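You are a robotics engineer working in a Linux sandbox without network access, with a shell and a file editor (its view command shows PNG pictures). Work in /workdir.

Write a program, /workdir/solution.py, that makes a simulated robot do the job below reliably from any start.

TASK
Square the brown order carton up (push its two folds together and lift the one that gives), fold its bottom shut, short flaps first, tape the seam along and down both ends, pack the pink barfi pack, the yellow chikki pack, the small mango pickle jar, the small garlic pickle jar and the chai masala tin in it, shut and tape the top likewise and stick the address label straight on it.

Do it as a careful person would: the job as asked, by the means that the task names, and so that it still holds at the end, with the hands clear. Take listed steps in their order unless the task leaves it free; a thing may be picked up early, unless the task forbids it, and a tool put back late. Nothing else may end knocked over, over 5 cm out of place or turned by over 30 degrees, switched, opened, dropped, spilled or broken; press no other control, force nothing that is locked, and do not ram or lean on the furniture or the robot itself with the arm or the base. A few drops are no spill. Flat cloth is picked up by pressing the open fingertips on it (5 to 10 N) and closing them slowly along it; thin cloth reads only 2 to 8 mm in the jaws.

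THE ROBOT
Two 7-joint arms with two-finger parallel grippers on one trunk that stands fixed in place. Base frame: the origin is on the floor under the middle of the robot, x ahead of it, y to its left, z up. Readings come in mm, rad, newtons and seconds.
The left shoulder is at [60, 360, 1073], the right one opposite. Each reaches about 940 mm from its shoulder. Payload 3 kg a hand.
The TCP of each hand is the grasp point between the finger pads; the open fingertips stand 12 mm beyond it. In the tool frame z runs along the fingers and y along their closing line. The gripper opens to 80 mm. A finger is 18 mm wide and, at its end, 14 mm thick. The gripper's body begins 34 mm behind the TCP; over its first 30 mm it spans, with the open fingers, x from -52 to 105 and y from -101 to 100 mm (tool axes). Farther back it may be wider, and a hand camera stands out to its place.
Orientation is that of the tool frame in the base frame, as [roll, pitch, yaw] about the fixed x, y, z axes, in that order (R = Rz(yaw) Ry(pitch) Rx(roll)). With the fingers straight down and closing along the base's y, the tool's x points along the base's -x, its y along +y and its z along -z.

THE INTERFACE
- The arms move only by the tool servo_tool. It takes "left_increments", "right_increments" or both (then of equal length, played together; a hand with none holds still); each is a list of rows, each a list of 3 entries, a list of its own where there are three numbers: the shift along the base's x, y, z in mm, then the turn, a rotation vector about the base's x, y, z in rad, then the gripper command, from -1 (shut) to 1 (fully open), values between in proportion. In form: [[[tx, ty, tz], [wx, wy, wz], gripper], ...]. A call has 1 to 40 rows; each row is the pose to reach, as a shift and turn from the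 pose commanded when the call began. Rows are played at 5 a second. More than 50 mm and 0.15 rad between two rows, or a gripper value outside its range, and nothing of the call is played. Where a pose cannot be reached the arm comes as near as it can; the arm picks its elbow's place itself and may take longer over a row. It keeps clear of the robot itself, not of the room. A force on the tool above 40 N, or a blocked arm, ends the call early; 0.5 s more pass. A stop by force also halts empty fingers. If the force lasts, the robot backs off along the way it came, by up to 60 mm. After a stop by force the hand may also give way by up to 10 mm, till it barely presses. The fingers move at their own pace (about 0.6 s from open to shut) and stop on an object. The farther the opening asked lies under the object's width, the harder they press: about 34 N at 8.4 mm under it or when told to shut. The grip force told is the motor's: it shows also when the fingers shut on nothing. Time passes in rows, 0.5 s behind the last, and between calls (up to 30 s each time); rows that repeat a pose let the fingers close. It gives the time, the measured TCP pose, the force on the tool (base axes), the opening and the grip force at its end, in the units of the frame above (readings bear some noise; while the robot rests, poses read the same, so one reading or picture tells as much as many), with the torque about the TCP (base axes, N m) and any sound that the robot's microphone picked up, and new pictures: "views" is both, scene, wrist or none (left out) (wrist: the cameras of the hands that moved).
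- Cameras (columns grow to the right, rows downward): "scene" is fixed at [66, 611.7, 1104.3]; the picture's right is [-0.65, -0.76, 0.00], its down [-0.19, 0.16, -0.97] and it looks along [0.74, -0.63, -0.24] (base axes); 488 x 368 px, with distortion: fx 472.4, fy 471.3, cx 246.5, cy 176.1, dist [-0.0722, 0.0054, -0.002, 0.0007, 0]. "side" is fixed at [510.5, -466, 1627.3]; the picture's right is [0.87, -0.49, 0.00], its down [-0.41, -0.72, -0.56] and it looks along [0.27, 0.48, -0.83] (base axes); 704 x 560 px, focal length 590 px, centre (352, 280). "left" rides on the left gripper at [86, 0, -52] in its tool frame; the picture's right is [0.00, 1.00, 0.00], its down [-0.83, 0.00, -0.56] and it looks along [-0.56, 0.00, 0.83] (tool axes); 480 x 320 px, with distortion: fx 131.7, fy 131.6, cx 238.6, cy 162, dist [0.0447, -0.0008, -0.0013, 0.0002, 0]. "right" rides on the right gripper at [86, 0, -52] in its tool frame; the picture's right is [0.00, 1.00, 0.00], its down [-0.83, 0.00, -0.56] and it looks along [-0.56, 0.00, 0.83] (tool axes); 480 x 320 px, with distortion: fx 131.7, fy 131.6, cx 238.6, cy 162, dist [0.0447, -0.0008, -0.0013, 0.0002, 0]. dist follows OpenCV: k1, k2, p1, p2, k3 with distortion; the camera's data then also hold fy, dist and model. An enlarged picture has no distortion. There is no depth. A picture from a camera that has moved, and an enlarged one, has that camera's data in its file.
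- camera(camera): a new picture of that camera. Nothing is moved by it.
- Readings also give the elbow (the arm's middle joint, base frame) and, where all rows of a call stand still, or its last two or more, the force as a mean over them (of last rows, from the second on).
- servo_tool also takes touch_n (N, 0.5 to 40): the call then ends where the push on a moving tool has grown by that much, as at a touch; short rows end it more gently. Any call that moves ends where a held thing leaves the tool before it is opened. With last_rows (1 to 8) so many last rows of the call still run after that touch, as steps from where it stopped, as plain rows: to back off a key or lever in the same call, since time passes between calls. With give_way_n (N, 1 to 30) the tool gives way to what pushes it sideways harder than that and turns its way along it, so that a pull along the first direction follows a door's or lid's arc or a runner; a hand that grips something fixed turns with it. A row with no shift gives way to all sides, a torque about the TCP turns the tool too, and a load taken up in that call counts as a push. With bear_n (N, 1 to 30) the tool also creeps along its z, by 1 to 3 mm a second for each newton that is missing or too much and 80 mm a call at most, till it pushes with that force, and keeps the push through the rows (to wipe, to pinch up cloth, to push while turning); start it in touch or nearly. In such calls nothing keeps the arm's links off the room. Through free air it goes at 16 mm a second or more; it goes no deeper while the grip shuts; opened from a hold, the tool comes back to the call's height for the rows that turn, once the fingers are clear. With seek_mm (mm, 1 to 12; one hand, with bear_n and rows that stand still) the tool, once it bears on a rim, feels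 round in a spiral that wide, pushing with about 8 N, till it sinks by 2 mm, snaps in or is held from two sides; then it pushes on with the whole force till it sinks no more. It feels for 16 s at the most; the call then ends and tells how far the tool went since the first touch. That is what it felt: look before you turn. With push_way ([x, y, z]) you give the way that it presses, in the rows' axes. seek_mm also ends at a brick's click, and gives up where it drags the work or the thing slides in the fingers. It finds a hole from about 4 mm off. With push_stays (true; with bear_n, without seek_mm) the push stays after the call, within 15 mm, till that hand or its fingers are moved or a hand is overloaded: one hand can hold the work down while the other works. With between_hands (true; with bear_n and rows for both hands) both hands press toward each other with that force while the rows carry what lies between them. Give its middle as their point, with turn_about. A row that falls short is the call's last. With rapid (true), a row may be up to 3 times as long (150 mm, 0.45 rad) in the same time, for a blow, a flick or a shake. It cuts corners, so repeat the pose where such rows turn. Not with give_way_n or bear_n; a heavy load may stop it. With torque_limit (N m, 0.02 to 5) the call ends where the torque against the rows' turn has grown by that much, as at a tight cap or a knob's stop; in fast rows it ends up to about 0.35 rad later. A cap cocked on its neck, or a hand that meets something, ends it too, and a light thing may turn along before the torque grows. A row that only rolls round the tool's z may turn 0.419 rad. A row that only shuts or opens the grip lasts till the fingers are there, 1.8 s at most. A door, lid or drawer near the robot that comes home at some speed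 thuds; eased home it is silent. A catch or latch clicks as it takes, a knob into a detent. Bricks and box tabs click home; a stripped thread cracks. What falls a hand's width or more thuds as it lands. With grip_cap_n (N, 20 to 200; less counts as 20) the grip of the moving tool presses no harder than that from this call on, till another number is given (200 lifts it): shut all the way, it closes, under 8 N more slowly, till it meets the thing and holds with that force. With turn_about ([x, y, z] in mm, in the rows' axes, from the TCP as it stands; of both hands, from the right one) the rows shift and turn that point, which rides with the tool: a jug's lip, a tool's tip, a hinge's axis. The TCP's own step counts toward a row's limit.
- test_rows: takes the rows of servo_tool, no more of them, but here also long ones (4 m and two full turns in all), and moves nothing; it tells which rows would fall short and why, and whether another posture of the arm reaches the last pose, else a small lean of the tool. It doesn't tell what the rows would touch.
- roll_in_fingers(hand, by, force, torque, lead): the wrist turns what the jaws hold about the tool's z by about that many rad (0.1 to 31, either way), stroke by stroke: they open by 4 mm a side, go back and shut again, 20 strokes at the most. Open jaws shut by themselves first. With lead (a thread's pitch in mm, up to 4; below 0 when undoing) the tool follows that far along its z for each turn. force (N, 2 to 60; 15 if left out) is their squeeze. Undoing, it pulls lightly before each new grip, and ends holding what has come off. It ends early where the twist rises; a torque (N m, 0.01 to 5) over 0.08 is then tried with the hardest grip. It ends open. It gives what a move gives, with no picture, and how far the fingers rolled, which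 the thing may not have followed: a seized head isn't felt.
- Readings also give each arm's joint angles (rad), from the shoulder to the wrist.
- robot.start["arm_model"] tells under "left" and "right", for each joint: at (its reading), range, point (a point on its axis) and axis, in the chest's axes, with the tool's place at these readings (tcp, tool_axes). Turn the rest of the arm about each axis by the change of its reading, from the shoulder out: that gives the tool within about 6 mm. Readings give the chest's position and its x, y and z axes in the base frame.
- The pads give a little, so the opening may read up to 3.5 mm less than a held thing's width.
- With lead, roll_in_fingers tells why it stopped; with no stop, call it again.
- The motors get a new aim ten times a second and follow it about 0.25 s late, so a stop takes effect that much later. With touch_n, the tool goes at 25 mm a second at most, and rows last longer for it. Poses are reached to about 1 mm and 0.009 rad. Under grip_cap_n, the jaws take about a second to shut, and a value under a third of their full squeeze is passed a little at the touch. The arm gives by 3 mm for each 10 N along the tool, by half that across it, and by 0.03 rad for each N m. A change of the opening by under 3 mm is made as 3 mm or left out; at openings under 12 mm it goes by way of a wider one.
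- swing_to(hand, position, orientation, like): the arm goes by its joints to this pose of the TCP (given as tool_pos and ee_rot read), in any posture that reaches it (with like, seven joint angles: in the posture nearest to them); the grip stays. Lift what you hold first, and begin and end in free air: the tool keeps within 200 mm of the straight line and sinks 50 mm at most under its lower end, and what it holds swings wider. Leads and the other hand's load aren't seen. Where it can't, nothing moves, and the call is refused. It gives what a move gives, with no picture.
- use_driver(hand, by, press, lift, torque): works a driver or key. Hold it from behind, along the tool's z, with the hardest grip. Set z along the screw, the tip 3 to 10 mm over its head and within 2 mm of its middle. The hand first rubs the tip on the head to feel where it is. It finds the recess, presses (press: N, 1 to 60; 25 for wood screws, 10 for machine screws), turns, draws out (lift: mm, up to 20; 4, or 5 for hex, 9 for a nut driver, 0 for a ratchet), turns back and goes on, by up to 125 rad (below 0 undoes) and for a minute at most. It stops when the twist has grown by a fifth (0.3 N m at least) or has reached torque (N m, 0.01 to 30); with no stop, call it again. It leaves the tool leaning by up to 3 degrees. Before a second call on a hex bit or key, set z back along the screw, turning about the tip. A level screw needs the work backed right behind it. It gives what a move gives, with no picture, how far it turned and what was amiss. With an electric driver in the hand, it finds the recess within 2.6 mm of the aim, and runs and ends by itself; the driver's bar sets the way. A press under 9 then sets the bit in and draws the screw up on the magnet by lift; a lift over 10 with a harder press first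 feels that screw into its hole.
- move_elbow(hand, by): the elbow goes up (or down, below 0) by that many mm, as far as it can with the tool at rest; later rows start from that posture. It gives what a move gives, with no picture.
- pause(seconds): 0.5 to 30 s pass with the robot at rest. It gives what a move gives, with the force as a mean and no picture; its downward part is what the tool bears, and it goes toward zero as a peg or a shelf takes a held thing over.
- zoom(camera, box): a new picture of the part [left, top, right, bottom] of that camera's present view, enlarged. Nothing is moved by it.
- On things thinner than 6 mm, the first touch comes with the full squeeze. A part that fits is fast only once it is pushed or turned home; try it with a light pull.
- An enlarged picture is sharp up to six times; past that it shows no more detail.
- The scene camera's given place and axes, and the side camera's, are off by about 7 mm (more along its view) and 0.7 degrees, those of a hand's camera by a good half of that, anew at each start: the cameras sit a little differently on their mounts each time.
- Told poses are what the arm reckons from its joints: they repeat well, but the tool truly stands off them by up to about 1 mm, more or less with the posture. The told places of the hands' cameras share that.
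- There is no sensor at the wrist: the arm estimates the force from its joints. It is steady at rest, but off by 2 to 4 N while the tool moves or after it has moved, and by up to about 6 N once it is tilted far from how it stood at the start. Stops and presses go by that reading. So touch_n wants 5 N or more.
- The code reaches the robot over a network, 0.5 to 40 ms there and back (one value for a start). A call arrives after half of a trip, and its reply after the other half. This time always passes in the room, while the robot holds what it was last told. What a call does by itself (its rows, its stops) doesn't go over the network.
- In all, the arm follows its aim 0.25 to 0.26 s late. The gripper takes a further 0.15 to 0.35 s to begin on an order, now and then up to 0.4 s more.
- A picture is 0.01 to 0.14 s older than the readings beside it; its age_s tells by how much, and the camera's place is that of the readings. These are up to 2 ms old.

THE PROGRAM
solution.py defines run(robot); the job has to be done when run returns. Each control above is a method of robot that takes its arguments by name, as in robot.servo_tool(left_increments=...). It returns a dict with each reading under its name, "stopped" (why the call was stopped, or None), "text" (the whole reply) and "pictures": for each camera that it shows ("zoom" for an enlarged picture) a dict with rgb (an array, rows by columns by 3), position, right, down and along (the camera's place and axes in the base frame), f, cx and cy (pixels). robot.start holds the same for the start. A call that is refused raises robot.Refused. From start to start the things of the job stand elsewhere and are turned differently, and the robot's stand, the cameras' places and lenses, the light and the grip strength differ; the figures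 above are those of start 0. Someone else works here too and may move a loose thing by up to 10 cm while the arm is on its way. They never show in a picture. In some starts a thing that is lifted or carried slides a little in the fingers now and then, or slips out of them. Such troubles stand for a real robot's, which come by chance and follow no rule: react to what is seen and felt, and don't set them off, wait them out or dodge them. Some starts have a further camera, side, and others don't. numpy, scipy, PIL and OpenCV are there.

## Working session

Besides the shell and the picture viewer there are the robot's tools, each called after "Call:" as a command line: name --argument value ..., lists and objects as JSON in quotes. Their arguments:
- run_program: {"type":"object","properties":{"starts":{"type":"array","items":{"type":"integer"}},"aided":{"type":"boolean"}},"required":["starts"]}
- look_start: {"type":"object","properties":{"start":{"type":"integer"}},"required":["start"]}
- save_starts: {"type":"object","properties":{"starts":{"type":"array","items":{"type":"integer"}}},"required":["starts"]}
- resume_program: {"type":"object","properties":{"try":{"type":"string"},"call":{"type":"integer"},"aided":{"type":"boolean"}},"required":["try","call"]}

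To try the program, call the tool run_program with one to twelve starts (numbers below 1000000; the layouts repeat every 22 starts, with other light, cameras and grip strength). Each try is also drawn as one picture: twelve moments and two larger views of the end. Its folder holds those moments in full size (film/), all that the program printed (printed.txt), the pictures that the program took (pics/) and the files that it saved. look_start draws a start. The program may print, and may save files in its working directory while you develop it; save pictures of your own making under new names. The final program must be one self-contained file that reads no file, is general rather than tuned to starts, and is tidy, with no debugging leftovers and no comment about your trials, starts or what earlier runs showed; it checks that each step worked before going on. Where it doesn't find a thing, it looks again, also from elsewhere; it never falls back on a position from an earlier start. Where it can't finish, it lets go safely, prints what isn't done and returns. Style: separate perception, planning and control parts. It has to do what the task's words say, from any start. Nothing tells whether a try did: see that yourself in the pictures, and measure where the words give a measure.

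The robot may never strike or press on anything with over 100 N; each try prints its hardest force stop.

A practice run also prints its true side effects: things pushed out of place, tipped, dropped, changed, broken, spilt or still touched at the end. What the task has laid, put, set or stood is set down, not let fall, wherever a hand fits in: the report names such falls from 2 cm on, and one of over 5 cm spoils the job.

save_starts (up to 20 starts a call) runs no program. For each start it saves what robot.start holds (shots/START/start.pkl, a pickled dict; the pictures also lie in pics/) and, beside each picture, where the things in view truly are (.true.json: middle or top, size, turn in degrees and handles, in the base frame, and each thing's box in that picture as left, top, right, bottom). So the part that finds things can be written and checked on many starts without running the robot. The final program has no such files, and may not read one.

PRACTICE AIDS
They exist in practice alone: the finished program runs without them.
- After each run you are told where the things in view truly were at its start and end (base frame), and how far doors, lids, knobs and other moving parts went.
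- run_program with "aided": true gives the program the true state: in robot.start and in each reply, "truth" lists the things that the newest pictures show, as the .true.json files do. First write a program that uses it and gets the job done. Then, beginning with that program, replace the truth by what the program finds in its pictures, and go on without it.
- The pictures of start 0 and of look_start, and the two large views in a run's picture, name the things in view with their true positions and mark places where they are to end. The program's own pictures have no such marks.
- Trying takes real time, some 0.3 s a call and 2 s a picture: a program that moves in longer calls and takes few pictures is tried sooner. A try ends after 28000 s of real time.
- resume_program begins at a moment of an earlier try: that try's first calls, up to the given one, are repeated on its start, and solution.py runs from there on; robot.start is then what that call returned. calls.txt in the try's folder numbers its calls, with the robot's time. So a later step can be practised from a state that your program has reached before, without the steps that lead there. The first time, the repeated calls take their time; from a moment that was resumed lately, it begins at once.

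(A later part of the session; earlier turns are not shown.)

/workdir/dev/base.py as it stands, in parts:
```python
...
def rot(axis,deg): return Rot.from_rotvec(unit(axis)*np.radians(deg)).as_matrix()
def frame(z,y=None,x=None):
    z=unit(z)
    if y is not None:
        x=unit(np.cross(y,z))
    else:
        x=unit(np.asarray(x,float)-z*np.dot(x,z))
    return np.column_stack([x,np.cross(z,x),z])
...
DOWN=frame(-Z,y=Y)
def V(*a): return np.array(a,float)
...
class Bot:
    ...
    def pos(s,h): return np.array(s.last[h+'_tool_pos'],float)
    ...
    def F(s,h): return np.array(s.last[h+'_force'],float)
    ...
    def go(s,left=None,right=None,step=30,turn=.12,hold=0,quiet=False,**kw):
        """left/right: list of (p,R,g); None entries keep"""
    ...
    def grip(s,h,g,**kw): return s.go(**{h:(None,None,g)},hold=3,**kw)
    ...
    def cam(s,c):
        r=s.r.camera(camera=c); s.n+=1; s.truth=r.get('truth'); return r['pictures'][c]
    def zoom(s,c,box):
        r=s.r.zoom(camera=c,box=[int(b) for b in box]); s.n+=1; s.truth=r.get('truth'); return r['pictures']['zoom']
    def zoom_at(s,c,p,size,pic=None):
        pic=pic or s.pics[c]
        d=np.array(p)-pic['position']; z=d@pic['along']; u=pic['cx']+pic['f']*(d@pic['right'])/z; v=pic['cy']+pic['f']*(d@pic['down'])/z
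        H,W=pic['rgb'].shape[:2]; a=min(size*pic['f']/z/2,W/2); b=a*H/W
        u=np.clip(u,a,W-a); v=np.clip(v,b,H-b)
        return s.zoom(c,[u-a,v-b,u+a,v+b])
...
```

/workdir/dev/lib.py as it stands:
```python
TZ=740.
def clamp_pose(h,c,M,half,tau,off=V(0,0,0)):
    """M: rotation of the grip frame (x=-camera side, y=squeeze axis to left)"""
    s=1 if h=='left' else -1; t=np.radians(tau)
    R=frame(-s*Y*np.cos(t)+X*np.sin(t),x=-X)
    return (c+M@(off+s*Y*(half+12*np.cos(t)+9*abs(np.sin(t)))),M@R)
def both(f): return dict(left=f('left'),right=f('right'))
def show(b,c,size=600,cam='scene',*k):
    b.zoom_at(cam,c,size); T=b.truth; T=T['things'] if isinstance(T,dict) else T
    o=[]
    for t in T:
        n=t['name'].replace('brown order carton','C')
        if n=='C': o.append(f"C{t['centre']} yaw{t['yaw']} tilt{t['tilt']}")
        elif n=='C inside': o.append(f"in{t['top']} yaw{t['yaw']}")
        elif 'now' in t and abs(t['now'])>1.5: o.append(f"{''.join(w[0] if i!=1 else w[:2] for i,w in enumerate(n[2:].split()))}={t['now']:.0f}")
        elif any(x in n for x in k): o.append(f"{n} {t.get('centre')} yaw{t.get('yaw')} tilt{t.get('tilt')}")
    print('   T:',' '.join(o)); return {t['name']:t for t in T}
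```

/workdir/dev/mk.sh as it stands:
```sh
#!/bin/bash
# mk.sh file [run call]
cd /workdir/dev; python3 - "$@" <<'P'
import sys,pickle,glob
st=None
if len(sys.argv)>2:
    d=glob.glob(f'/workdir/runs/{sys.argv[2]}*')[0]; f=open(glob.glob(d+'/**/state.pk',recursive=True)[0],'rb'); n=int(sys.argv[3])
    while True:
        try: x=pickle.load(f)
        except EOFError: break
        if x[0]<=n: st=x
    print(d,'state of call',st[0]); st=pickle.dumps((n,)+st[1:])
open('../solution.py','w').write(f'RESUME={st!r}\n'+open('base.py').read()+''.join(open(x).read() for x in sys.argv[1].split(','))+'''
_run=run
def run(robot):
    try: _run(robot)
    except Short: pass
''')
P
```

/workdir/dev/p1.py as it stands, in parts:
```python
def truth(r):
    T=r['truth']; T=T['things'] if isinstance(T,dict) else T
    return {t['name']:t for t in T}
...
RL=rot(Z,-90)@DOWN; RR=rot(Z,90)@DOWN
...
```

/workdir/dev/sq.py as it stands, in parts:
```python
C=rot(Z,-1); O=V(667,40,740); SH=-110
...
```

Call:
resume_program --try "040_start0" --call 93 --aided true

```text
start 0: the program ran to its end; ended at 268 s after 10 calls; force stops 0; side effects: none; picture: runs/042_start0/film.png
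truly, at the start (base frame, mm): brown order carton middle [666.0, 41.0, 742.0], turned -91.0 degrees; pink barfi pack middle [820.0, 323.0, 758.0], turned 4.0 degrees; brown order carton inside top [622.0, 42.0, 828.0], turned -91.0 degrees; yellow chikki pack middle [874.0, 240.0, 755.0], turned 12.0 degrees; small mango pickle jar middle [638.0, 236.0, 761.0], turned -77.0 degrees; small garlic pickle jar middle [715.0, 328.0, 761.0], turned -95.0 degrees; chai masala tin middle [759.0, 214.0, 761.0], turned -94.0 degrees; address label middle [885.0, -272.0, 815.0], turned -120.0 degrees; brown order carton back bottom flap middle [569.0, -127.0, 752.0], turned to 0.0 degrees (shut 90.0, open 0.0); brown order carton right bottom flap middle [572.0, -162.0, 745.0], turned to -0.0 degrees (shut 90.0, open 0.0); brown order carton back wall middle [663.0, -129.0, 752.0], turned to 178.0 degrees (shut 90.0, open 0.0); brown order carton front bottom flap middle [573.0, 43.0, 742.0], turned to 0.0 degrees (shut 90.0, open 0.0); brown order carton right wall middle [662.0, -164.0, 745.0], turned to 2.0 degrees (shut 90.0, open 0.0); brown order carton left bottom flap middle [577.0, 78.0, 749.0], turned to 0.0 degrees (shut 90.0, open 0.0); brown order carton left wall middle [667.0, 76.0, 749.0], turned to 2.0 degrees (shut 90.0, open 0.0); brown order carton back top flap middle [757.0, -131.0, 752.0], turned to 0.0 degrees (shut 90.0, open 0.0)
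truly, at the end (base frame, mm): brown order carton middle [661.0, -153.0, 876.0], turned -20.0 degrees; pink barfi pack middle [820.0, 323.0, 758.0], turned 4.0 degrees; brown order carton inside top [691.0, -71.0, 921.0], turned -20.0 degrees; yellow chikki pack middle [874.0, 240.0, 755.0], turned 12.0 degrees; small mango pickle jar middle [638.0, 236.0, 761.0], turned -77.0 degrees; small garlic pickle jar middle [715.0, 328.0, 761.0], turned -95.0 degrees; chai masala tin middle [759.0, 214.0, 761.0], turned -93.0 degrees; address label middle [885.0, -272.0, 815.0], turned -120.0 degrees; brown order carton front bottom flap middle [661.0, -152.0, 970.0], turned to 0.2 degrees (shut 90.0, open 0.0); brown order carton left bottom flap middle [612.0, -44.0, 948.0], turned to 55.4 degrees (shut 90.0, open 0.0); brown order carton right bottom flap middle [771.0, -99.0, 938.0], turned to 70.2 degrees (shut 90.0, open 0.0); brown order carton back bottom flap middle [727.0, 8.0, 970.0], turned to 0.0 degrees (shut 90.0, open 0.0); brown order carton left wall middle [579.0, -30.0, 876.0], turned to 87.6 degrees (shut 90.0, open 0.0); brown order carton right wall middle [808.0, -114.0, 876.0], turned to 87.6 degrees (shut 90.0, open 0.0); brown order carton back wall middle [727.0, 8.0, 876.0], turned to 92.4 degrees (shut 90.0, open 0.0); brown order carton front top flap middle [661.0, -152.0, 783.0], turned to 1.1 degrees (shut 90.0, open 0.0)
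truly, parts that move: brown order carton back bottom flap turns from 90 (shut) to 0 (open) degrees: 0 at the start, 0 to 0 on the way, 0 at the end; brown order carton right bottom flap turns from 90 (shut) to 0 (open) degrees: -0 at the start, -0 to 70.2 on the way, 70.2 at the end; brown order carton back wall turns from 90 (shut) to 0 (open) degrees: 178 at the start, 92.1 to 178 on the way, 92.4 at the end; brown order carton front bottom flap turns from 90 (shut) to 0 (open) degrees: 0 at the start, -0.8 to 0.2 on the way, 0.2 at the end; brown order carton right wall turns from 90 (shut) to 0 (open) degrees: 2 at the start, 2 to 87.9 on the way, 87.6 at the end; brown order carton left bottom flap turns from 90 (shut) to 0 (open) degrees: 0 at the start, 0 to 55.5 on the way, 55.4 at the end; brown order carton left wall turns from 90 (shut) to 0 (open) degrees: 2 at the start, 2 to 87.9 on the way, 87.6 at the end; brown order carton back top flap turns from 90 (shut) to 0 (open) degrees: 0 at the start, 0 to 0 on the way, 0 at the end
#95 t=258 r [594.5 -55.1 996.1] e[-0.8  0.4 -0.4] a0.4 F[-1.  -0.5 -3. ] w32.0  
#96 t=260 r [594.5 -55.1 996. ] e[-0.8  0.4 -0.5] a0.3 F[-0.8 -0.2 -3.1] w3.2  
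   T: C[595.0, -57.0, 876.0] yaw-91.0 tilt90 in[682.0, -58.0, 921.0] yaw-91.0 lbof=56 rbof=70 lwa=88 rwa=88 bwa=92
#98 t=264 r [ 659.9 -151.4  996.9] e[-0.4  0.1 -0.6] a0.3 F[-0.5 -1.1 -2.3] w3.0  
   T: C[661.0, -153.0, 877.0] yaw-20.0 tilt90 in[690.0, -71.0, 921.0] yaw-20.0 lbof=55 rbof=70 lwa=88 rwa=88 bwa=92
#100 t=266 r [ 660.  -151.5  996.1] e[-0.3  0.  -0.4] a0.3 F[-0.7 -1.4 -1.5] w3.0  
   T: C[661.0, -153.0, 876.0] yaw-20.0 tilt90 in[691.0, -71.0, 921.0] yaw-20.0 lbof=55 rbof=70 lwa=88 rwa=88 bwa=92
```

```bash
cd /workdir/dev; cat > e13.py <<'E'
def run(robot):
    b=Bot(robot)
    c=V(693.5,-72,926.5); C=rot(Z,-20)
    P=lambda p,R,g=None:(c+C@V(*p),C@R,g)
    b.go(right=[P((0,-52,150),RR,1)],left=P((0,260,200),rot(X,-35)@RL,1),step=25,quiet=True)
    b.go(right=[P((0,-52,75),RR,1)],step=20,quiet=True)
    b.go(right=[P((0,-52,12+.5),RR,1)],step=6,hold=2); show(b,c,400)
    def tip(ph,s,tl):
        t=np.radians(ph); pre=np.interp(ph,[0,30,70],[2.5,2.5,0]); r=86-pre
        y=85-r*np.sin(t)+3.5*np.cos(t)-1.75; z=r*np.cos(t)+3.5*np.sin(t)
        R=rot(X,-s*tl)@(RL if s>0 else RR)
        return P(V(0,s*y,z)-R@V(0,0,12),R,1)
    w=tip(0,1,35)
    b.go(left=[(w[0]+V(0,0,25),w[1])],step=25,quiet=True)
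    b.go(left=[w],step=4,hold=2); show(b,c,400)
    for W in([5,10,15],[20,30,40],[50,60]):
        b.go(left=[tip(w,1,35) for w in W],step=6,hold=2); show(b,c,400)
        if b.last['stopped']: break
    b.go(right=[P((0,-52,130),RR,1)],step=15,hold=2); show(b,c,400)
    b.go(left=[tip(w,1,35) for w in (70,80,90)],step=6,hold=2); show(b,c,400)
E
./mk.sh lib.py,p1.py,e13.py 042 103
```

```text
/workdir/runs/042_start0 state of call 102
```

Call:
resume_program --try "042_start0" --call 103 --aided true

```text
start 0: the program ran to its end; ended at 293 s after 17 calls; force stops 0; side effects: order carton back bottom is still touched; picture: runs/043_start0/film.png
truly, at the start (base frame, mm): brown order carton middle [666.0, 41.0, 742.0], turned -91.0 degrees; pink barfi pack middle [820.0, 323.0, 758.0], turned 4.0 degrees; brown order carton inside top [622.0, 42.0, 828.0], turned -91.0 degrees; yellow chikki pack middle [874.0, 240.0, 755.0], turned 12.0 degrees; small mango pickle jar middle [638.0, 236.0, 761.0], turned -77.0 degrees; small garlic pickle jar middle [715.0, 328.0, 761.0], turned -95.0 degrees; chai masala tin middle [759.0, 214.0, 761.0], turned -94.0 degrees; address label middle [885.0, -272.0, 815.0], turned -120.0 degrees; brown order carton back bottom flap middle [569.0, -127.0, 752.0], turned to 0.0 degrees (shut 90.0, open 0.0); brown order carton right bottom flap middle [572.0, -162.0, 745.0], turned to -0.0 degrees (shut 90.0, open 0.0); brown order carton back wall middle [663.0, -129.0, 752.0], turned to 178.0 degrees (shut 90.0, open 0.0); brown order carton front bottom flap middle [573.0, 43.0, 742.0], turned to 0.0 degrees (shut 90.0, open 0.0); brown order carton right wall middle [662.0, -164.0, 745.0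], turned to 2.0 degrees (shut 90.0, open 0.0); brown order carton left bottom flap middle [577.0, 78.0, 749.0], turned to 0.0 degrees (shut 90.0, open 0.0); brown order carton left wall middle [667.0, 76.0, 749.0], turned to 2.0 degrees (shut 90.0, open 0.0); brown order carton back top flap middle [757.0, -131.0, 752.0], turned to 0.0 degrees (shut 90.0, open 0.0)
truly, at the end (base frame, mm): brown order carton middle [646.0, -152.0, 876.0], turned -22.0 degrees; pink barfi pack middle [820.0, 323.0, 758.0], turned 4.0 degrees; brown order carton inside top [679.0, -72.0, 921.0], turned -22.0 degrees; yellow chikki pack middle [874.0, 240.0, 755.0], turned 12.0 degrees; small mango pickle jar middle [638.0, 236.0, 761.0], turned -77.0 degrees; small garlic pickle jar middle [715.0, 328.0, 761.0], turned -95.0 degrees; chai masala tin middle [759.0, 214.0, 761.0], turned -93.0 degrees; address label middle [885.0, -272.0, 815.0], turned -120.0 degrees; brown order carton back bottom flap middle [702.0, -34.0, 927.0], turned to 90.3 degrees (shut 90.0, open 0.0); brown order carton right bottom flap middle [756.0, -102.0, 923.0], turned to 90.0 degrees (shut 90.0, open 0.0); brown order carton left bottom flap middle [609.0, -45.0, 923.0], turned to 90.0 degrees (shut 90.0, open 0.0); brown order carton front bottom flap middle [646.0, -152.0, 970.0], turned to -0.0 degrees (shut 90.0, open 0.0); brown order carton back wall middle [718.0, 6.0, 876.0], turned to 92.3 degrees (shut 90.0, open 0.0); brown order carton right wall middle [795.0, -119.0, 876.0], turned to 87.7 degrees (shut 90.0, open 0.0); brown order carton left wall middle [570.0, -27.0, 876.0], turned to 87.7 degrees (shut 90.0, open 0.0); brown order carton back top flap middle [718.0, 6.0, 783.0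], turned to -0.3 degrees (shut 90.0, open 0.0)
truly, parts that move: brown order carton back bottom flap turns from 90 (shut) to 0 (open) degrees: 0 at the start, 0 to 90.3 on the way, 90.3 at the end; brown order carton right bottom flap turns from 90 (shut) to 0 (open) degrees: -0 at the start, -0 to 90 on the way, 90 at the end; brown order carton back wall turns from 90 (shut) to 0 (open) degrees: 178 at the start, 92.1 to 178 on the way, 92.3 at the end; brown order carton front bottom flap turns from 90 (shut) to 0 (open) degrees: 0 at the start, -0.8 to 0.2 on the way, -0 at the end; brown order carton right wall turns from 90 (shut) to 0 (open) degrees: 2 at the start, 2 to 87.9 on the way, 87.7 at the end; brown order carton left bottom flap turns from 90 (shut) to 0 (open) degrees: 0 at the start, 0 to 90 on the way, 90 at the end; brown order carton left wall turns from 90 (shut) to 0 (open) degrees: 2 at the start, 2 to 87.9 on the way, 87.7 at the end; brown order carton back top flap turns from 90 (shut) to 0 (open) degrees: 0 at the start, -0.3 to 0 on the way, -0.3 at the end
#106 t=276 r [ 675.  -121.   939.5] e[-0.7 -0.1  0.5] a0.3 F[ 0.7 -1.3  0.8] w79.6  
   T: C[646.0, -148.0, 876.0] yaw-22.0 tilt90 in[679.0, -68.0, 921.0] yaw-22.0 rbof=88 lbof=88 rwa=88 bwa=92 lwa=88
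#109 t=281 l [ 724.6   16.3 1024.4] e[-0.9  0.3  4.6] a0.4 F[1.6 0.4 5. ] w80.0  
   T: C[646.0, -148.0, 876.0] yaw-22.0 tilt90 in[678.0, -68.0, 921.0] yaw-22.0 rbof=88 lbof=88 rwa=88 bwa=92 lwa=88
#111 t=283 l [ 717.4   -2.4 1022.4] e[-0.7  2.   4.5] a0.5 F[0.9 3.8 6.7] w80.0  
   T: C[646.0, -149.0, 876.0] yaw-22.0 tilt90 in[679.0, -69.0, 921.0] yaw-22.0 bbof=13 rbof=88 lbof=88 rwa=88 bwa=92 lwa=88
#113 t=285 l [ 705.9  -35.5 1005.7] e[-0.8  0.1  2.7] a0.4 F[-0.8  2.7  4. ] w80.0  
   T: C[646.0, -149.0, 876.0] yaw-22.0 tilt90 in[679.0, -69.0, 921.0] yaw-22.0 bbof=39 rbof=89 lbof=88 rwa=88 bwa=92 lwa=88
#115 t=288 l [698.9 -53.9 983.9] e[-0.7  1.2  1.9] a0.4 F[0.3 3.1 1.7] w80.0  
   T: C[646.0, -150.0, 876.0] yaw-22.0 tilt90 in[679.0, -70.0, 921.0] yaw-22.0 bbof=59 rbof=89 lbof=89 bwa=92 rwa=88 lwa=88
#117 t=290 r [ 674.7 -120.9 1056.3] e[-1.  -0.  -0.2] a0.2 F[-1.3  0.2 -2.7] w79.8  
   T: C[646.0, -150.0, 876.0] yaw-22.0 tilt90 in[679.0, -70.0, 921.0] yaw-22.0 bbof=59 rbof=89 lbof=87 bwa=92 rwa=88 lwa=88
#119 t=293 l [694.7 -67.2 944.3] e[-0.2  0.9  4.5] a0.3 F[1.3 2.2 4.2] w80.0  
   T: C[646.0, -152.0, 876.0] yaw-22.0 tilt90 in[679.0, -72.0, 921.0] yaw-22.0 bbof=90 rbof=90 lbof=90 bwa=92 rwa=88 lwa=88
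```

```bash
cd /workdir/dev; cat > e14.py <<'E'
def run(robot):
    b=Bot(robot)
    c=V(682,-73,926.5); C=rot(Z,-22)
    P=lambda p,R,g=None:(c+C@V(*p),C@R,g)
    def tip(ph,s,tl):
        t=np.radians(ph); pre=np.interp(ph,[0,30,70],[2.5,2.5,0]); r=86-pre
        y=85-r*np.sin(t)+3.5*np.cos(t)-1.75+np.interp(ph,[60,90],[0,12]); z=r*np.cos(t)+3.5*np.sin(t)+9*np.sin(np.radians(tl))*np.interp(ph,[0,60],[.6,1])
        R=rot(X,-s*tl)@(RL if s>0 else RR)
        return P(V(0,s*y,z)-R@V(0,0,12),R,1)
    b.go(left=[tip(w,1,35) for w in (70,50,40)]+[P((0,200,200),RL)],step=15,quiet=True); show(b,c,400)
    w=tip(0,-1,20)
    b.go(right=[(w[0]+V(0,0,25),w[1])],step=25,quiet=True)
    b.go(right=[w],step=4,hold=2,quiet=True)
    b.go(right=[tip(w,-1,20) for w in (5,10,15,20,30,40,50,60,70,80,90)],step=8,hold=2); show(b,c,400)
    b.go(right=[tip(w,-1,20) for w in (70,50,40)]+[P((0,-200,200),RR)],step=15,quiet=True); show(b,c,400)
    G=rot(Z,5); H=V(767,-489,769); R=G@DOWN
    p=H+G@V(45,0,0)
    b.go(right=[(V(750,-450,1050),R,.3),(p+V(0,0,80),R,.3)],quiet=True)
    b.go(right=(p+V(0,0,-2),),step=15,hold=2,quiet=True)
    b.grip('right',-1)
    b.go(right=(p+V(0,0,250),),step=20,quiet=True)
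    b.go(left=[P((-70,0,130),DOWN,1),P((-70,0,80),DOWN,1)],quiet=True)
    b.go(left=P((-70,0,12+3.5-3),DOWN,1),step=6,hold=2); show(b,c,400)
E
./mk.sh lib.py,p1.py,e14.py 043 120
```

```text
/workdir/runs/043_start0 state of call 119
```

Call:
resume_program --try "043_start0" --call 120 --aided true

```text
start 0: the program ran to its end; ended at 328 s after 15 calls; force stops 0; side effects: order carton back bottom is still touched; order carton front bottom is still touched; order tape gun is still touched; picture: runs/044_start0/film.png
truly, at the start (base frame, mm): brown order carton middle [666.0, 41.0, 742.0], turned -91.0 degrees; pink barfi pack middle [820.0, 323.0, 758.0], turned 4.0 degrees; brown order carton inside top [622.0, 42.0, 828.0], turned -91.0 degrees; yellow chikki pack middle [874.0, 240.0, 755.0], turned 12.0 degrees; small mango pickle jar middle [638.0, 236.0, 761.0], turned -77.0 degrees; small garlic pickle jar middle [715.0, 328.0, 761.0], turned -95.0 degrees; chai masala tin middle [759.0, 214.0, 761.0], turned -94.0 degrees; address label middle [885.0, -272.0, 815.0], turned -120.0 degrees; brown order carton back bottom flap middle [569.0, -127.0, 752.0], turned to 0.0 degrees (shut 90.0, open 0.0); brown order carton right bottom flap middle [572.0, -162.0, 745.0], turned to -0.0 degrees (shut 90.0, open 0.0); brown order carton back wall middle [663.0, -129.0, 752.0], turned to 178.0 degrees (shut 90.0, open 0.0); brown order carton front bottom flap middle [573.0, 43.0, 742.0], turned to 0.0 degrees (shut 90.0, open 0.0); brown order carton right wall middle [662.0, -164.0, 745.0], turned to 2.0 degrees (shut 90.0, open 0.0); brown order carton left bottom flap middle [577.0, 78.0, 749.0], turned to 0.0 degrees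 (shut 90.0, open 0.0); brown order carton left wall middle [667.0, 76.0, 749.0], turned to 2.0 degrees (shut 90.0, open 0.0); brown order carton back top flap middle [757.0, -131.0, 752.0], turned to 0.0 degrees (shut 90.0, open 0.0)
truly, at the end (base frame, mm): brown order carton middle [636.0, -150.0, 876.0], turned -22.0 degrees; pink barfi pack middle [820.0, 323.0, 758.0], turned 4.0 degrees; brown order carton inside top [669.0, -70.0, 921.0], turned -22.0 degrees; yellow chikki pack middle [874.0, 240.0, 755.0], turned 12.0 degrees; small mango pickle jar middle [638.0, 236.0, 761.0], turned -77.0 degrees; small garlic pickle jar middle [715.0, 328.0, 761.0], turned -95.0 degrees; chai masala tin middle [759.0, 214.0, 761.0], turned -93.0 degrees; address label middle [885.0, -272.0, 815.0], turned -120.0 degrees; brown order carton left bottom flap middle [596.0, -40.0, 924.0], turned to 89.4 degrees (shut 90.0, open 0.0); brown order carton back bottom flap middle [685.0, -29.0, 931.0], turned to 84.6 degrees (shut 90.0, open 0.0); brown order carton front bottom flap middle [652.0, -110.0, 931.0], turned to 85.0 degrees (shut 90.0, open 0.0); red tape gun middle [858.0, -464.0, 1021.0], turned 5.0 degrees; brown order carton left wall middle [556.0, -23.0, 876.0], turned to 90.1 degrees (shut 90.0, open 0.0); brown order carton back wall middle [701.0, 11.0, 876.0], turned to 89.9 degrees (shut 90.0, open 0.0); brown order carton right bottom flap middle [742.0, -99.0, 924.0], turned to 89.5 degrees (shut 90.0, open 0.0); brown order carton left top flap middle [557.0, -24.0, 786.0], turned to 0.9 degrees (shut 90.0, open 0.0)
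truly, parts that move: brown order carton back bottom flap turns from 90 (shut) to 0 (open) degrees: 0 at the start, 0 to 90.3 on the way, 84.6 at the end; brown order carton right bottom flap turns from 90 (shut) to 0 (open) degrees: -0 at the start, -0 to 90 on the way, 89.5 at the end; brown order carton back wall turns from 90 (shut) to 0 (open) degrees: 178 at the start, 89.8 to 178 on the way, 89.9 at the end; brown order carton front bottom flap turns from 90 (shut) to 0 (open) degrees: 0 at the start, 0 to 88.1 on the way, 85 at the end; brown order carton right wall turns from 90 (shut) to 0 (open) degrees: 2 at the start, 2 to 90.2 on the way, 90.2 at the end; brown order carton left bottom flap turns from 90 (shut) to 0 (open) degrees: 0 at the start, 0 to 90 on the way, 89.4 at the end; brown order carton left wall turns from 90 (shut) to 0 (open) degrees: 2 at the start, 2 to 90.2 on the way, 90.1 at the end; brown order carton back top flap turns from 90 (shut) to 0 (open) degrees: 0 at the start, -0.3 to 0 on the way, -0.3 at the end
   T: C[636.0, -150.0, 876.0] yaw-22.0 tilt90 in[669.0, -70.0, 921.0] yaw-22.0 bbof=44 rbof=89 lbof=85 rwa=88 bwa=92 lwa=88
#125 t=305 r [676.6 -83.8 946. ] e[-0.4  1.6  1.6] a0.1 F[-0.2  0.   0.8] w79.8  
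   T: C[634.0, -156.0, 876.0] yaw-22.0 tilt90 in[666.0, -76.0, 921.0] yaw-22.0 fbof=88 bbof=38 rbof=90 lbof=90 bwa=90 rwa=90 lwa=90 ftof=6
   T: C[636.0, -150.0, 876.0] yaw-22.0 tilt90 in[669.0, -70.0, 921.0] yaw-22.0 bbof=38 fbof=43 bwa=90 rbof=87 lbof=86 rwa=90 lwa=90
#131 t=318 r [ 810.7 -485.2  766.8] e[-1.1 -0.1 -0.2] a0.3 F[ 0.3 -1.1 -2.3] w21.9  
#134 t=328 l [617.6 -47.2 945.3] e[ 0.5 -0.4  6.3] a0.1 F[-0.1  0.7 11.5] w79.1  
   T: C[636.0, -150.0, 876.0] yaw-22.0 tilt90 in[669.0, -70.0, 921.0] yaw-22.0 lbof=89 bbof=85 fbof=85 lwa=90 bwa=90 rbof=90
```

```bash
cd /workdir/dev; cat > e15.py <<'E'
def run(robot):
    b=Bot(robot)
    c=V(668.5,-69.5,930); C=rot(Z,-22)
    P=lambda p,R,g=None:(c+C@V(*p),C@R,g)
    def gun(x,z,ang):
        a=np.radians(ang); R=frame(Y,x=V(np.cos(a),0,np.sin(a))); return P(V(x,0,z)-R@V(-190,-33,-2),R)
    def look(x,z,*cams):
        for k in cams or ('side',): b.zoom_at(k,c+C@V(x,0,z),300)
        T=truth({'truth':b.truth}); print('    ',T['brown order carton inside'],[n for n in T if 'tape' in n],b.last['right_wrist_torque'],b.F('left'))
    b.go(left=P((-70,0,12-7),DOWN,1),step=2,hold=2)
    b.go(right=[gun(170,40,85),gun(150,-55,85)],hold=2); look(120,-20)
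    b.go(right=[gun(130,-55,85)],step=3,touch_n=6); look(120,-20)
    x=(C.T@(b.pos('right')+b.R('right')@V(-190,-33,-2)-c)); print(x)
    x=x[0]-3
    b.go(right=[gun(x,-55,85)],step=3,hold=3)
    b.go(right=[gun(x,-30,85)],step=5,hold=1)
    b.go(right=[gun(x,-5,85)],step=5,hold=1);
    b.go(right=[gun(x+15,10,85)],step=5,hold=1); look(120,-20,'side','scene')
E
./mk.sh lib.py,p1.py,e15.py 044 135
```

```text
/workdir/runs/044_start0 state of call 134
```

Call:
resume_program --try "044_start0" --call 135 --aided true

```text
start 0: the program ran to its end; ended at 346 s after 11 calls; force stops 0; side effects: order carton back bottom is still touched; order carton front bottom is still touched; order tape gun is still touched; picture: runs/045_start0/film.png
truly, at the start (base frame, mm): brown order carton middle [666.0, 41.0, 742.0], turned -91.0 degrees; pink barfi pack middle [820.0, 323.0, 758.0], turned 4.0 degrees; brown order carton inside top [622.0, 42.0, 828.0], turned -91.0 degrees; yellow chikki pack middle [874.0, 240.0, 755.0], turned 12.0 degrees; small mango pickle jar middle [638.0, 236.0, 761.0], turned -77.0 degrees; small garlic pickle jar middle [715.0, 328.0, 761.0], turned -95.0 degrees; chai masala tin middle [759.0, 214.0, 761.0], turned -94.0 degrees; address label middle [885.0, -272.0, 815.0], turned -120.0 degrees; brown order carton back bottom flap middle [569.0, -127.0, 752.0], turned to 0.0 degrees (shut 90.0, open 0.0); brown order carton right bottom flap middle [572.0, -162.0, 745.0], turned to -0.0 degrees (shut 90.0, open 0.0); brown order carton back wall middle [663.0, -129.0, 752.0], turned to 178.0 degrees (shut 90.0, open 0.0); brown order carton front bottom flap middle [573.0, 43.0, 742.0], turned to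 0.0 degrees (shut 90.0, open 0.0); brown order carton right wall middle [662.0, -164.0, 745.0], turned to 2.0 degrees (shut 90.0, open 0.0); brown order carton left bottom flap middle [577.0, 78.0, 749.0], turned to 0.0 degrees (shut 90.0, open 0.0); brown order carton left wall middle [667.0, 76.0, 749.0], turned to 2.0 degrees (shut 90.0, open 0.0); brown order carton back top flap middle [757.0, -131.0, 752.0], turned to 0.0 degrees (shut 90.0, open 0.0)
truly, at the end (base frame, mm): brown order carton middle [624.0, -147.0, 877.0], turned -22.0 degrees; pink barfi pack middle [820.0, 323.0, 758.0], turned 4.0 degrees; brown order carton inside top [657.0, -67.0, 921.0], turned -22.0 degrees; yellow chikki pack middle [874.0, 240.0, 755.0], turned 12.0 degrees; small mango pickle jar middle [638.0, 236.0, 761.0], turned -77.0 degrees; small garlic pickle jar middle [715.0, 328.0, 761.0], turned -95.0 degrees; chai masala tin middle [759.0, 214.0, 761.0], turned -93.0 degrees; address label middle [885.0, -272.0, 815.0], turned -120.0 degrees; brown order carton left bottom flap middle [584.0, -36.0, 923.0], turned to 89.7 degrees (shut 90.0, open 0.0); brown order carton back bottom flap middle [673.0, -26.0, 927.0], turned to 89.7 degrees (shut 90.0, open 0.0); brown order carton front bottom flap middle [640.0, -107.0, 927.0], turned to 89.7 degrees (shut 90.0, open 0.0); red tape gun middle [857.0, -147.0, 1075.0], turned 158.0 degrees; brown order carton left wall middle [544.0, -20.0, 876.0], turned to 90.1 degrees (shut 90.0, open 0.0); brown order carton back wall middle [690.0, 14.0, 877.0], turned to 89.9 degrees (shut 90.0, open 0.0); brown order carton right bottom flap middle [729.0, -97.0, 924.0], turned to 89.7 degrees (shut 90.0, open 0.0); brown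 order carton left top flap middle [545.0, -20.0, 786.0], turned to 0.8 degrees (shut 90.0, open 0.0)
truly, parts that move: brown order carton back bottom flap turns from 90 (shut) to 0 (open) degrees: 0 at the start, 0 to 90.3 on the way, 89.7 at the end; brown order carton right bottom flap turns from 90 (shut) to 0 (open) degrees: -0 at the start, -0 to 90 on the way, 89.7 at the end; brown order carton back wall turns from 90 (shut) to 0 (open) degrees: 178 at the start, 89.8 to 178 on the way, 89.9 at the end; brown order carton front bottom flap turns from 90 (shut) to 0 (open) degrees: 0 at the start, 0 to 90 on the way, 89.7 at the end; brown order carton right wall turns from 90 (shut) to 0 (open) degrees: 2 at the start, 2 to 2 on the way, 2 at the end; brown order carton left bottom flap turns from 90 (shut) to 0 (open) degrees: 0 at the start, 0 to 90 on the way, 89.7 at the end; brown order carton left wall turns from 90 (shut) to 0 (open) degrees: 2 at the start, 2 to 90.2 on the way, 90.1 at the end; brown order carton back top flap turns from 90 (shut) to 0 (open) degrees: 0 at the start, -0.3 to 1.4 on the way, 1.4 at the end
#136 t=331 l [606.6 -43.9 944.6] e[ 3.  -0.6  9.6] a0.7 F[ 5.2 -1.2 13.1] w78.9  
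#137 t=337 r [ 853.1 -142.3 1061. ] e[-1.1  0.1 -0.4] a0.5 F[ 0.9 -0.5 -6.5] w21.9  
     {'name': 'brown order carton inside', 'top': [659.0, -67.0, 927.0], 'size': [228.0, 158.0], 'yaw': -22.0} ['red tape gun'] [0.38, 0.11, 0.23] [ 4.3 -2.2 13.9]
#139 t=339 r [ 834.9 -134.8 1061.1] e[-0.7  0.1 -0.3] a0.4 F[ 1.8 -1.2 -6.1] w21.9  
     {'name': 'brown order carton inside', 'top': [658.0, -67.0, 927.0], 'size': [228.0, 158.0], 'yaw': -22.0} ['red tape gun'] [0.36, 0.01, 0.25] [ 4.2 -2.5 13.9]
[129.4   0.7 -55.3]
#141 t=341 r [ 832.  -133.9 1061. ] e[-0.3 -0.4 -0.4] a0.5 F[ 1.8 -1.8 -5.2] w21.9  
#142 t=342 r [ 831.  -133.9 1085.9] e[-1.3 -0.4 -0.5] a0.2 F[ 1.2 -0.8 -6. ] w21.9  
#143 t=344 r [ 831.6 -133.8 1110.8] e[-0.7 -0.3 -0.6] a0.2 F[ 1.8  0.6 -6.7] w21.9  
#144 t=346 r [ 845.1 -139.5 1125.8] e[-1.1 -0.4 -0.6] a0.2 F[ 0.   1.3 -5.9] w21.9  
     {'name': 'brown order carton inside', 'top': [657.0, -67.0, 921.0], 'size': [228.0, 158.0], 'yaw': -22.0} ['red tape gun'] [0.24, 0.21, 0.03] [ 3.1 -2.7  8.9]
```

```bash
cd /workdir; python3 dev/mont.py - 2 640
```

```text
/workdir/runs/045_start0 5
```

View /tmp/a.png

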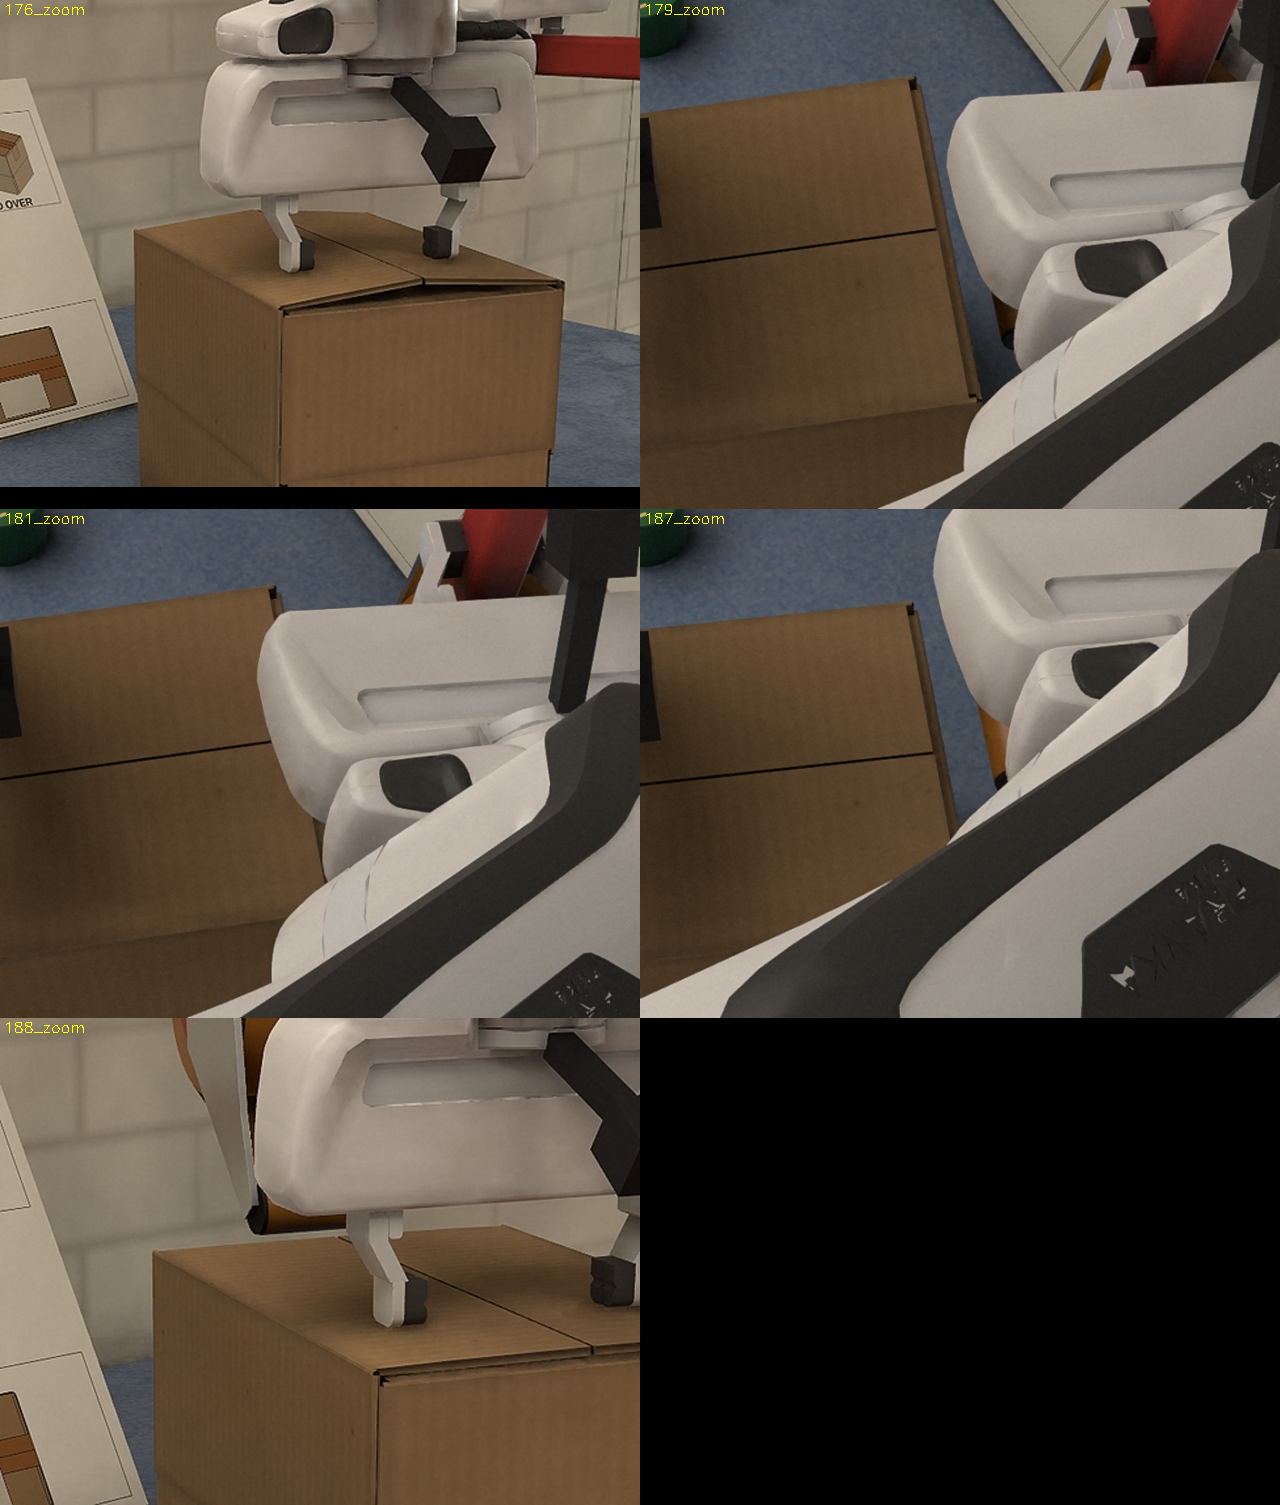

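```bash
cd /workdir/dev; cat > e15.py <<'E'
def run(robot):
    b=Bot(robot)
    c=V(668.5,-69.5,930); C=rot(Z,-22)
    P=lambda p,R,g=None:(c+C@V(*p),C@R,g)
    def gun(x,z,ang):
        a=np.radians(ang); R=frame(Y,x=V(np.cos(a),0,np.sin(a))); return P(V(x,0,z)-R@V(-190,-33,-2),R)
    def look(x,z,*cams):
        for k in cams or ('side',):
            if k=='right': b.zoom('right',[120,160,300,320])
            else: b.zoom_at(k,c+C@V(x,0,z),300)
        T=truth({'truth':b.truth}); print('    ',T.get('brown order carton inside',{}).get('top'),[n for n in T if 'tape' in n],b.last['right_wrist_torque'],b.F('left'))
    b.go(left=(b.cmd['left'][0]-V(0,0,6),),step=2,hold=2)
    b.go(right=[gun(170,40,85),gun(150,-55,85)],hold=2); b.cam('right')
    b.go(right=[gun(125,-55,85)],step=3,touch_n=6); look(120,-20,'right')
    x=(C.T@(b.pos('right')+b.R('right')@V(-190,-33,-2)-c)); print(x)
    x=x[0]-2
    b.go(right=[gun(x,-55,85)],step=3,hold=3)
    b.go(right=[gun(x,-30,85)],step=5,hold=1)
    b.go(right=[gun(x,-5,85)],step=5,hold=1);
    b.go(right=[gun(x+15,10,85)],step=5,hold=1); look(120,-20,'side','scene','right')
E
./mk.sh lib.py,p1.py,e15.py 044 135
```

```text
/workdir/runs/044_start0 state of call 134
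```

Call:
resume_program --try "044_start0" --call 135 --aided true

```text
start 0: the program ran to its end; ended at 345 s after 12 calls; force stops 0; side effects: order carton back bottom is still touched; order carton front bottom is still touched; order tape gun is still touched; picture: runs/046_start0/film.png
truly, at the start (base frame, mm): brown order carton middle [666.0, 41.0, 742.0], turned -91.0 degrees; pink barfi pack middle [820.0, 323.0, 758.0], turned 4.0 degrees; brown order carton inside top [622.0, 42.0, 828.0], turned -91.0 degrees; yellow chikki pack middle [874.0, 240.0, 755.0], turned 12.0 degrees; small mango pickle jar middle [638.0, 236.0, 761.0], turned -77.0 degrees; small garlic pickle jar middle [715.0, 328.0, 761.0], turned -95.0 degrees; chai masala tin middle [759.0, 214.0, 761.0], turned -94.0 degrees; address label middle [885.0, -272.0, 815.0], turned -120.0 degrees; brown order carton back bottom flap middle [569.0, -127.0, 752.0], turned to 0.0 degrees (shut 90.0, open 0.0); brown order carton right bottom flap middle [572.0, -162.0, 745.0], turned to -0.0 degrees (shut 90.0, open 0.0); brown order carton back wall middle [663.0, -129.0, 752.0], turned to 178.0 degrees (shut 90.0, open 0.0); brown order carton front bottom flap middle [573.0, 43.0, 742.0], turned to 0.0 degrees (shut 90.0, open 0.0); brown order carton right wall middle [662.0, -164.0, 745.0], turned to 2.0 degrees (shut 90.0, open 0.0); brown order carton left bottom flap middle [577.0, 78.0, 749.0], turned to 0.0 degrees (shut 90.0, open 0.0); brown order carton left wall middle [667.0, 76.0, 749.0], turned to 2.0 degrees (shut 90.0, open 0.0); brown order carton back top flap middle [757.0, -131.0, 752.0], turned to 0.0 degrees (shut 90.0, open 0.0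)
truly, at the end (base frame, mm): brown order carton middle [636.0, -150.0, 876.0], turned -22.0 degrees; pink barfi pack middle [820.0, 323.0, 758.0], turned 4.0 degrees; brown order carton inside top [669.0, -70.0, 921.0], turned -22.0 degrees; yellow chikki pack middle [874.0, 240.0, 755.0], turned 12.0 degrees; small mango pickle jar middle [638.0, 236.0, 761.0], turned -77.0 degrees; small garlic pickle jar middle [715.0, 328.0, 761.0], turned -95.0 degrees; chai masala tin middle [759.0, 214.0, 761.0], turned -93.0 degrees; brown order carton left bottom flap middle [596.0, -40.0, 924.0], turned to 89.4 degrees (shut 90.0, open 0.0); brown order carton back bottom flap middle [685.0, -29.0, 931.0], turned to 84.8 degrees (shut 90.0, open 0.0); brown order carton front bottom flap middle [652.0, -111.0, 931.0], turned to 85.1 degrees (shut 90.0, open 0.0); red tape gun middle [863.0, -148.0, 1074.0], turned 159.0 degrees; brown order carton left wall middle [556.0, -24.0, 876.0], turned to 90.0 degrees (shut 90.0, open 0.0); brown order carton back wall middle [701.0, 11.0, 876.0], turned to 90.0 degrees (shut 90.0, open 0.0); brown order carton right bottom flap middle [742.0, -100.0, 924.0], turned to 89.5 degrees (shut 90.0, open 0.0); brown order carton left top flap middle [557.0, -24.0, 787.0], turned to 0.9 degrees (shut 90.0, open 0.0); brown order carton right wall middle [782.0, -116.0, 876.0], turned to 90.0 degrees (shut 90.0, open 0.0)
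truly, parts that move: brown order carton back bottom flap turns from 90 (shut) to 0 (open) degrees: 0 at the start, 0 to 90.1 on the way, 84.8 at the end; brown order carton right bottom flap turns from 90 (shut) to 0 (open) degrees: -0 at the start, -0 to 89.9 on the way, 89.5 at the end; brown order carton back wall turns from 90 (shut) to 0 (open) degrees: 178 at the start, 89.9 to 178 on the way, 90 at the end; brown order carton front bottom flap turns from 90 (shut) to 0 (open) degrees: 0 at the start, 0 to 90.1 on the way, 85.1 at the end; brown order carton right wall turns from 90 (shut) to 0 (open) degrees: 2 at the start, 2 to 90 on the way, 90 at the end; brown order carton left bottom flap turns from 90 (shut) to 0 (open) degrees: 0 at the start, 0 to 89.9 on the way, 89.4 at the end; brown order carton left wall turns from 90 (shut) to 0 (open) degrees: 2 at the start, 2 to 90.1 on the way, 90 at the end; brown order carton back top flap turns from 90 (shut) to 0 (open) degrees: 0 at the start, 0 to 1.3 on the way, 1.3 at the end
#136 t=330 l [617.5 -47.3 941.3] e[ 0.4 -0.5  8.3] a0.2 F[-2.4  1.8 14.5] w78.7  
#137 t=336 r [ 852.7 -142.6 1061.1] e[-1.5 -0.2 -0.3] a0.3 F[-0.5 -1.8 -4.6] w21.9  
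#139 t=338 r [ 836.  -136.3 1061.5] e[ 5.  -3.3  0.1] a1.3 F[ 3.7 -2.2 -5.8] w21.9 stopped in row 9 (right hand): the force on the tool changed by as much as was asked; the  
     [669.0, -70.0, 921.0] ['red tape gun'] [0.12, -0.3, 0.26] [-2.   1.   7.8]
[135.1  -0.6 -56. ]
#141 t=340 r [ 839.4 -136.8 1061. ] e[ 0.9 -0.8 -0.4] a0.3 F[ 5.4 -3.3 -5.5] w22.1  
#142 t=342 r [ 839.5 -136.1 1085.3] e[ 1.  -0.1 -1.1] a0.2 F[ 6.1 -3.3 -6.4] w22.1  heard: rip
#143 t=343 r [ 839.5 -136.3 1110.5] e[ 1.  -0.3 -0.9] a0.2 F[ 4.3 -3.5 -5.9] w22.1  heard: rip
#144 t=345 r [ 852.6 -140.9 1126.2] e[ 0.2  0.7 -0.2] a1.5 F[ 1.6 -0.3 -6.2] w21.9  
     [669.0, -70.0, 921.0] ['red tape gun'] [0.28, 0.14, 0.16] [-2.1  1.   7.9]
```

```bash
cd /workdir; python3 dev/mont.py - 3 500 1:
```

```text
/workdir/runs/046_start0 5
```

View /tmp/a.png

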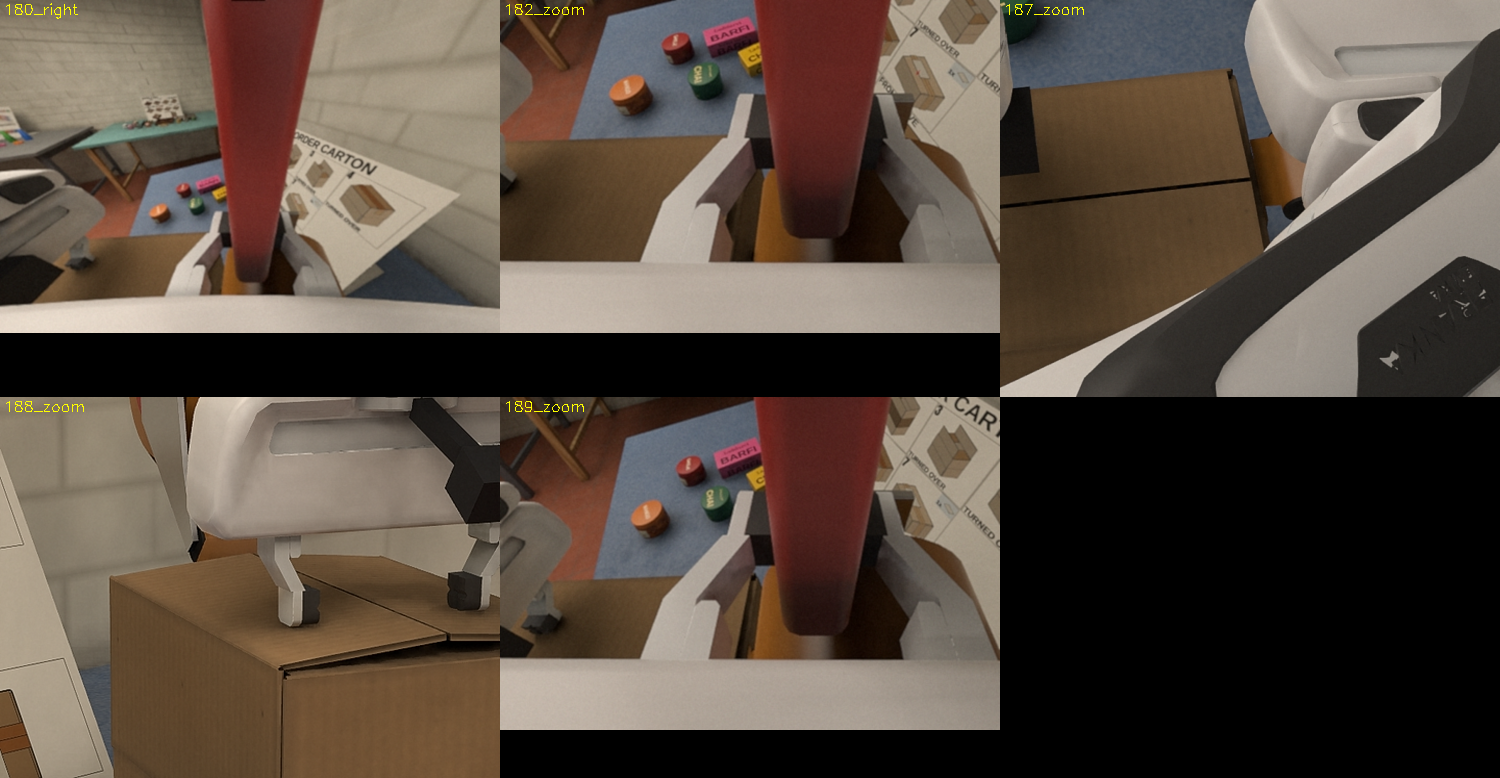

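```bash
cd /workdir/dev; cat > e16.py <<'E'
def run(robot):
    b=Bot(robot)
    c=V(668.5,-69.5,930); C=rot(Z,-22)
    P=lambda p,R,g=None:(c+C@V(*p),C@R,g)
    def gun(x,z,ang):
        a=np.radians(ang); R=frame(Y,x=V(np.cos(a),0,np.sin(a))); return P(V(x,0,z)-R@V(-190,-33,-2),R)
    def look(x,z,*cams):
        for k in cams or ('side',): b.zoom_at(k,c+C@V(x,0,z),350)
        T=truth({'truth':b.truth}); print('    ',T.get('brown order carton inside',{}).get('top'),[(n[19:22],t['now']) for n,t in T.items() if 'bottom' in n],b.last['right_wrist_torque'],b.F('left'))
    b.go(left=(None,None,1),hold=6,bear_n=20,push_stays=True)
    b.go(right=[gun(170,40,85),gun(142,-55,85)],quiet=True)
    b.go(right=[gun(131,-55,85)],step=3,hold=3); print(b.F('left'))
    arc=[gun(121.5+10.5*np.cos(a),-2+10.5*np.sin(a),85) for a in np.radians([0,30,60,90])]
    b.go(right=arc,step=5,hold=2); look(120,0)
    b.go(right=[gun(60,8.5,85),gun(10,8.5,85)],step=8,hold=2); look(50,0,'side','scene')
    l=b.cmd['left'][0]
    b.go(left=[(l+V(0,0,20),),P((-90,60,60),DOWN),P((-70,200,100),DOWN)],step=15,quiet=True); look(0,0,'scene')
    b.go(right=[gun(-70,8.5,120)],step=8,hold=2); look(0,0,'side','scene')
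    R=rot(Z,-180)@DOWN
    b.go(left=[P((0,220,120),RL),P((80,160,100),R),P((80,0,50),R),P((80,0,14),R)],step=25,quiet=True)
    b.go(left=(None,None,1),hold=6,bear_n=20,push_stays=True); look(0,0,'scene')
E
./mk.sh lib.py,p1.py,e16.py 044 135
```

```text
/workdir/runs/044_start0 state of call 134
```

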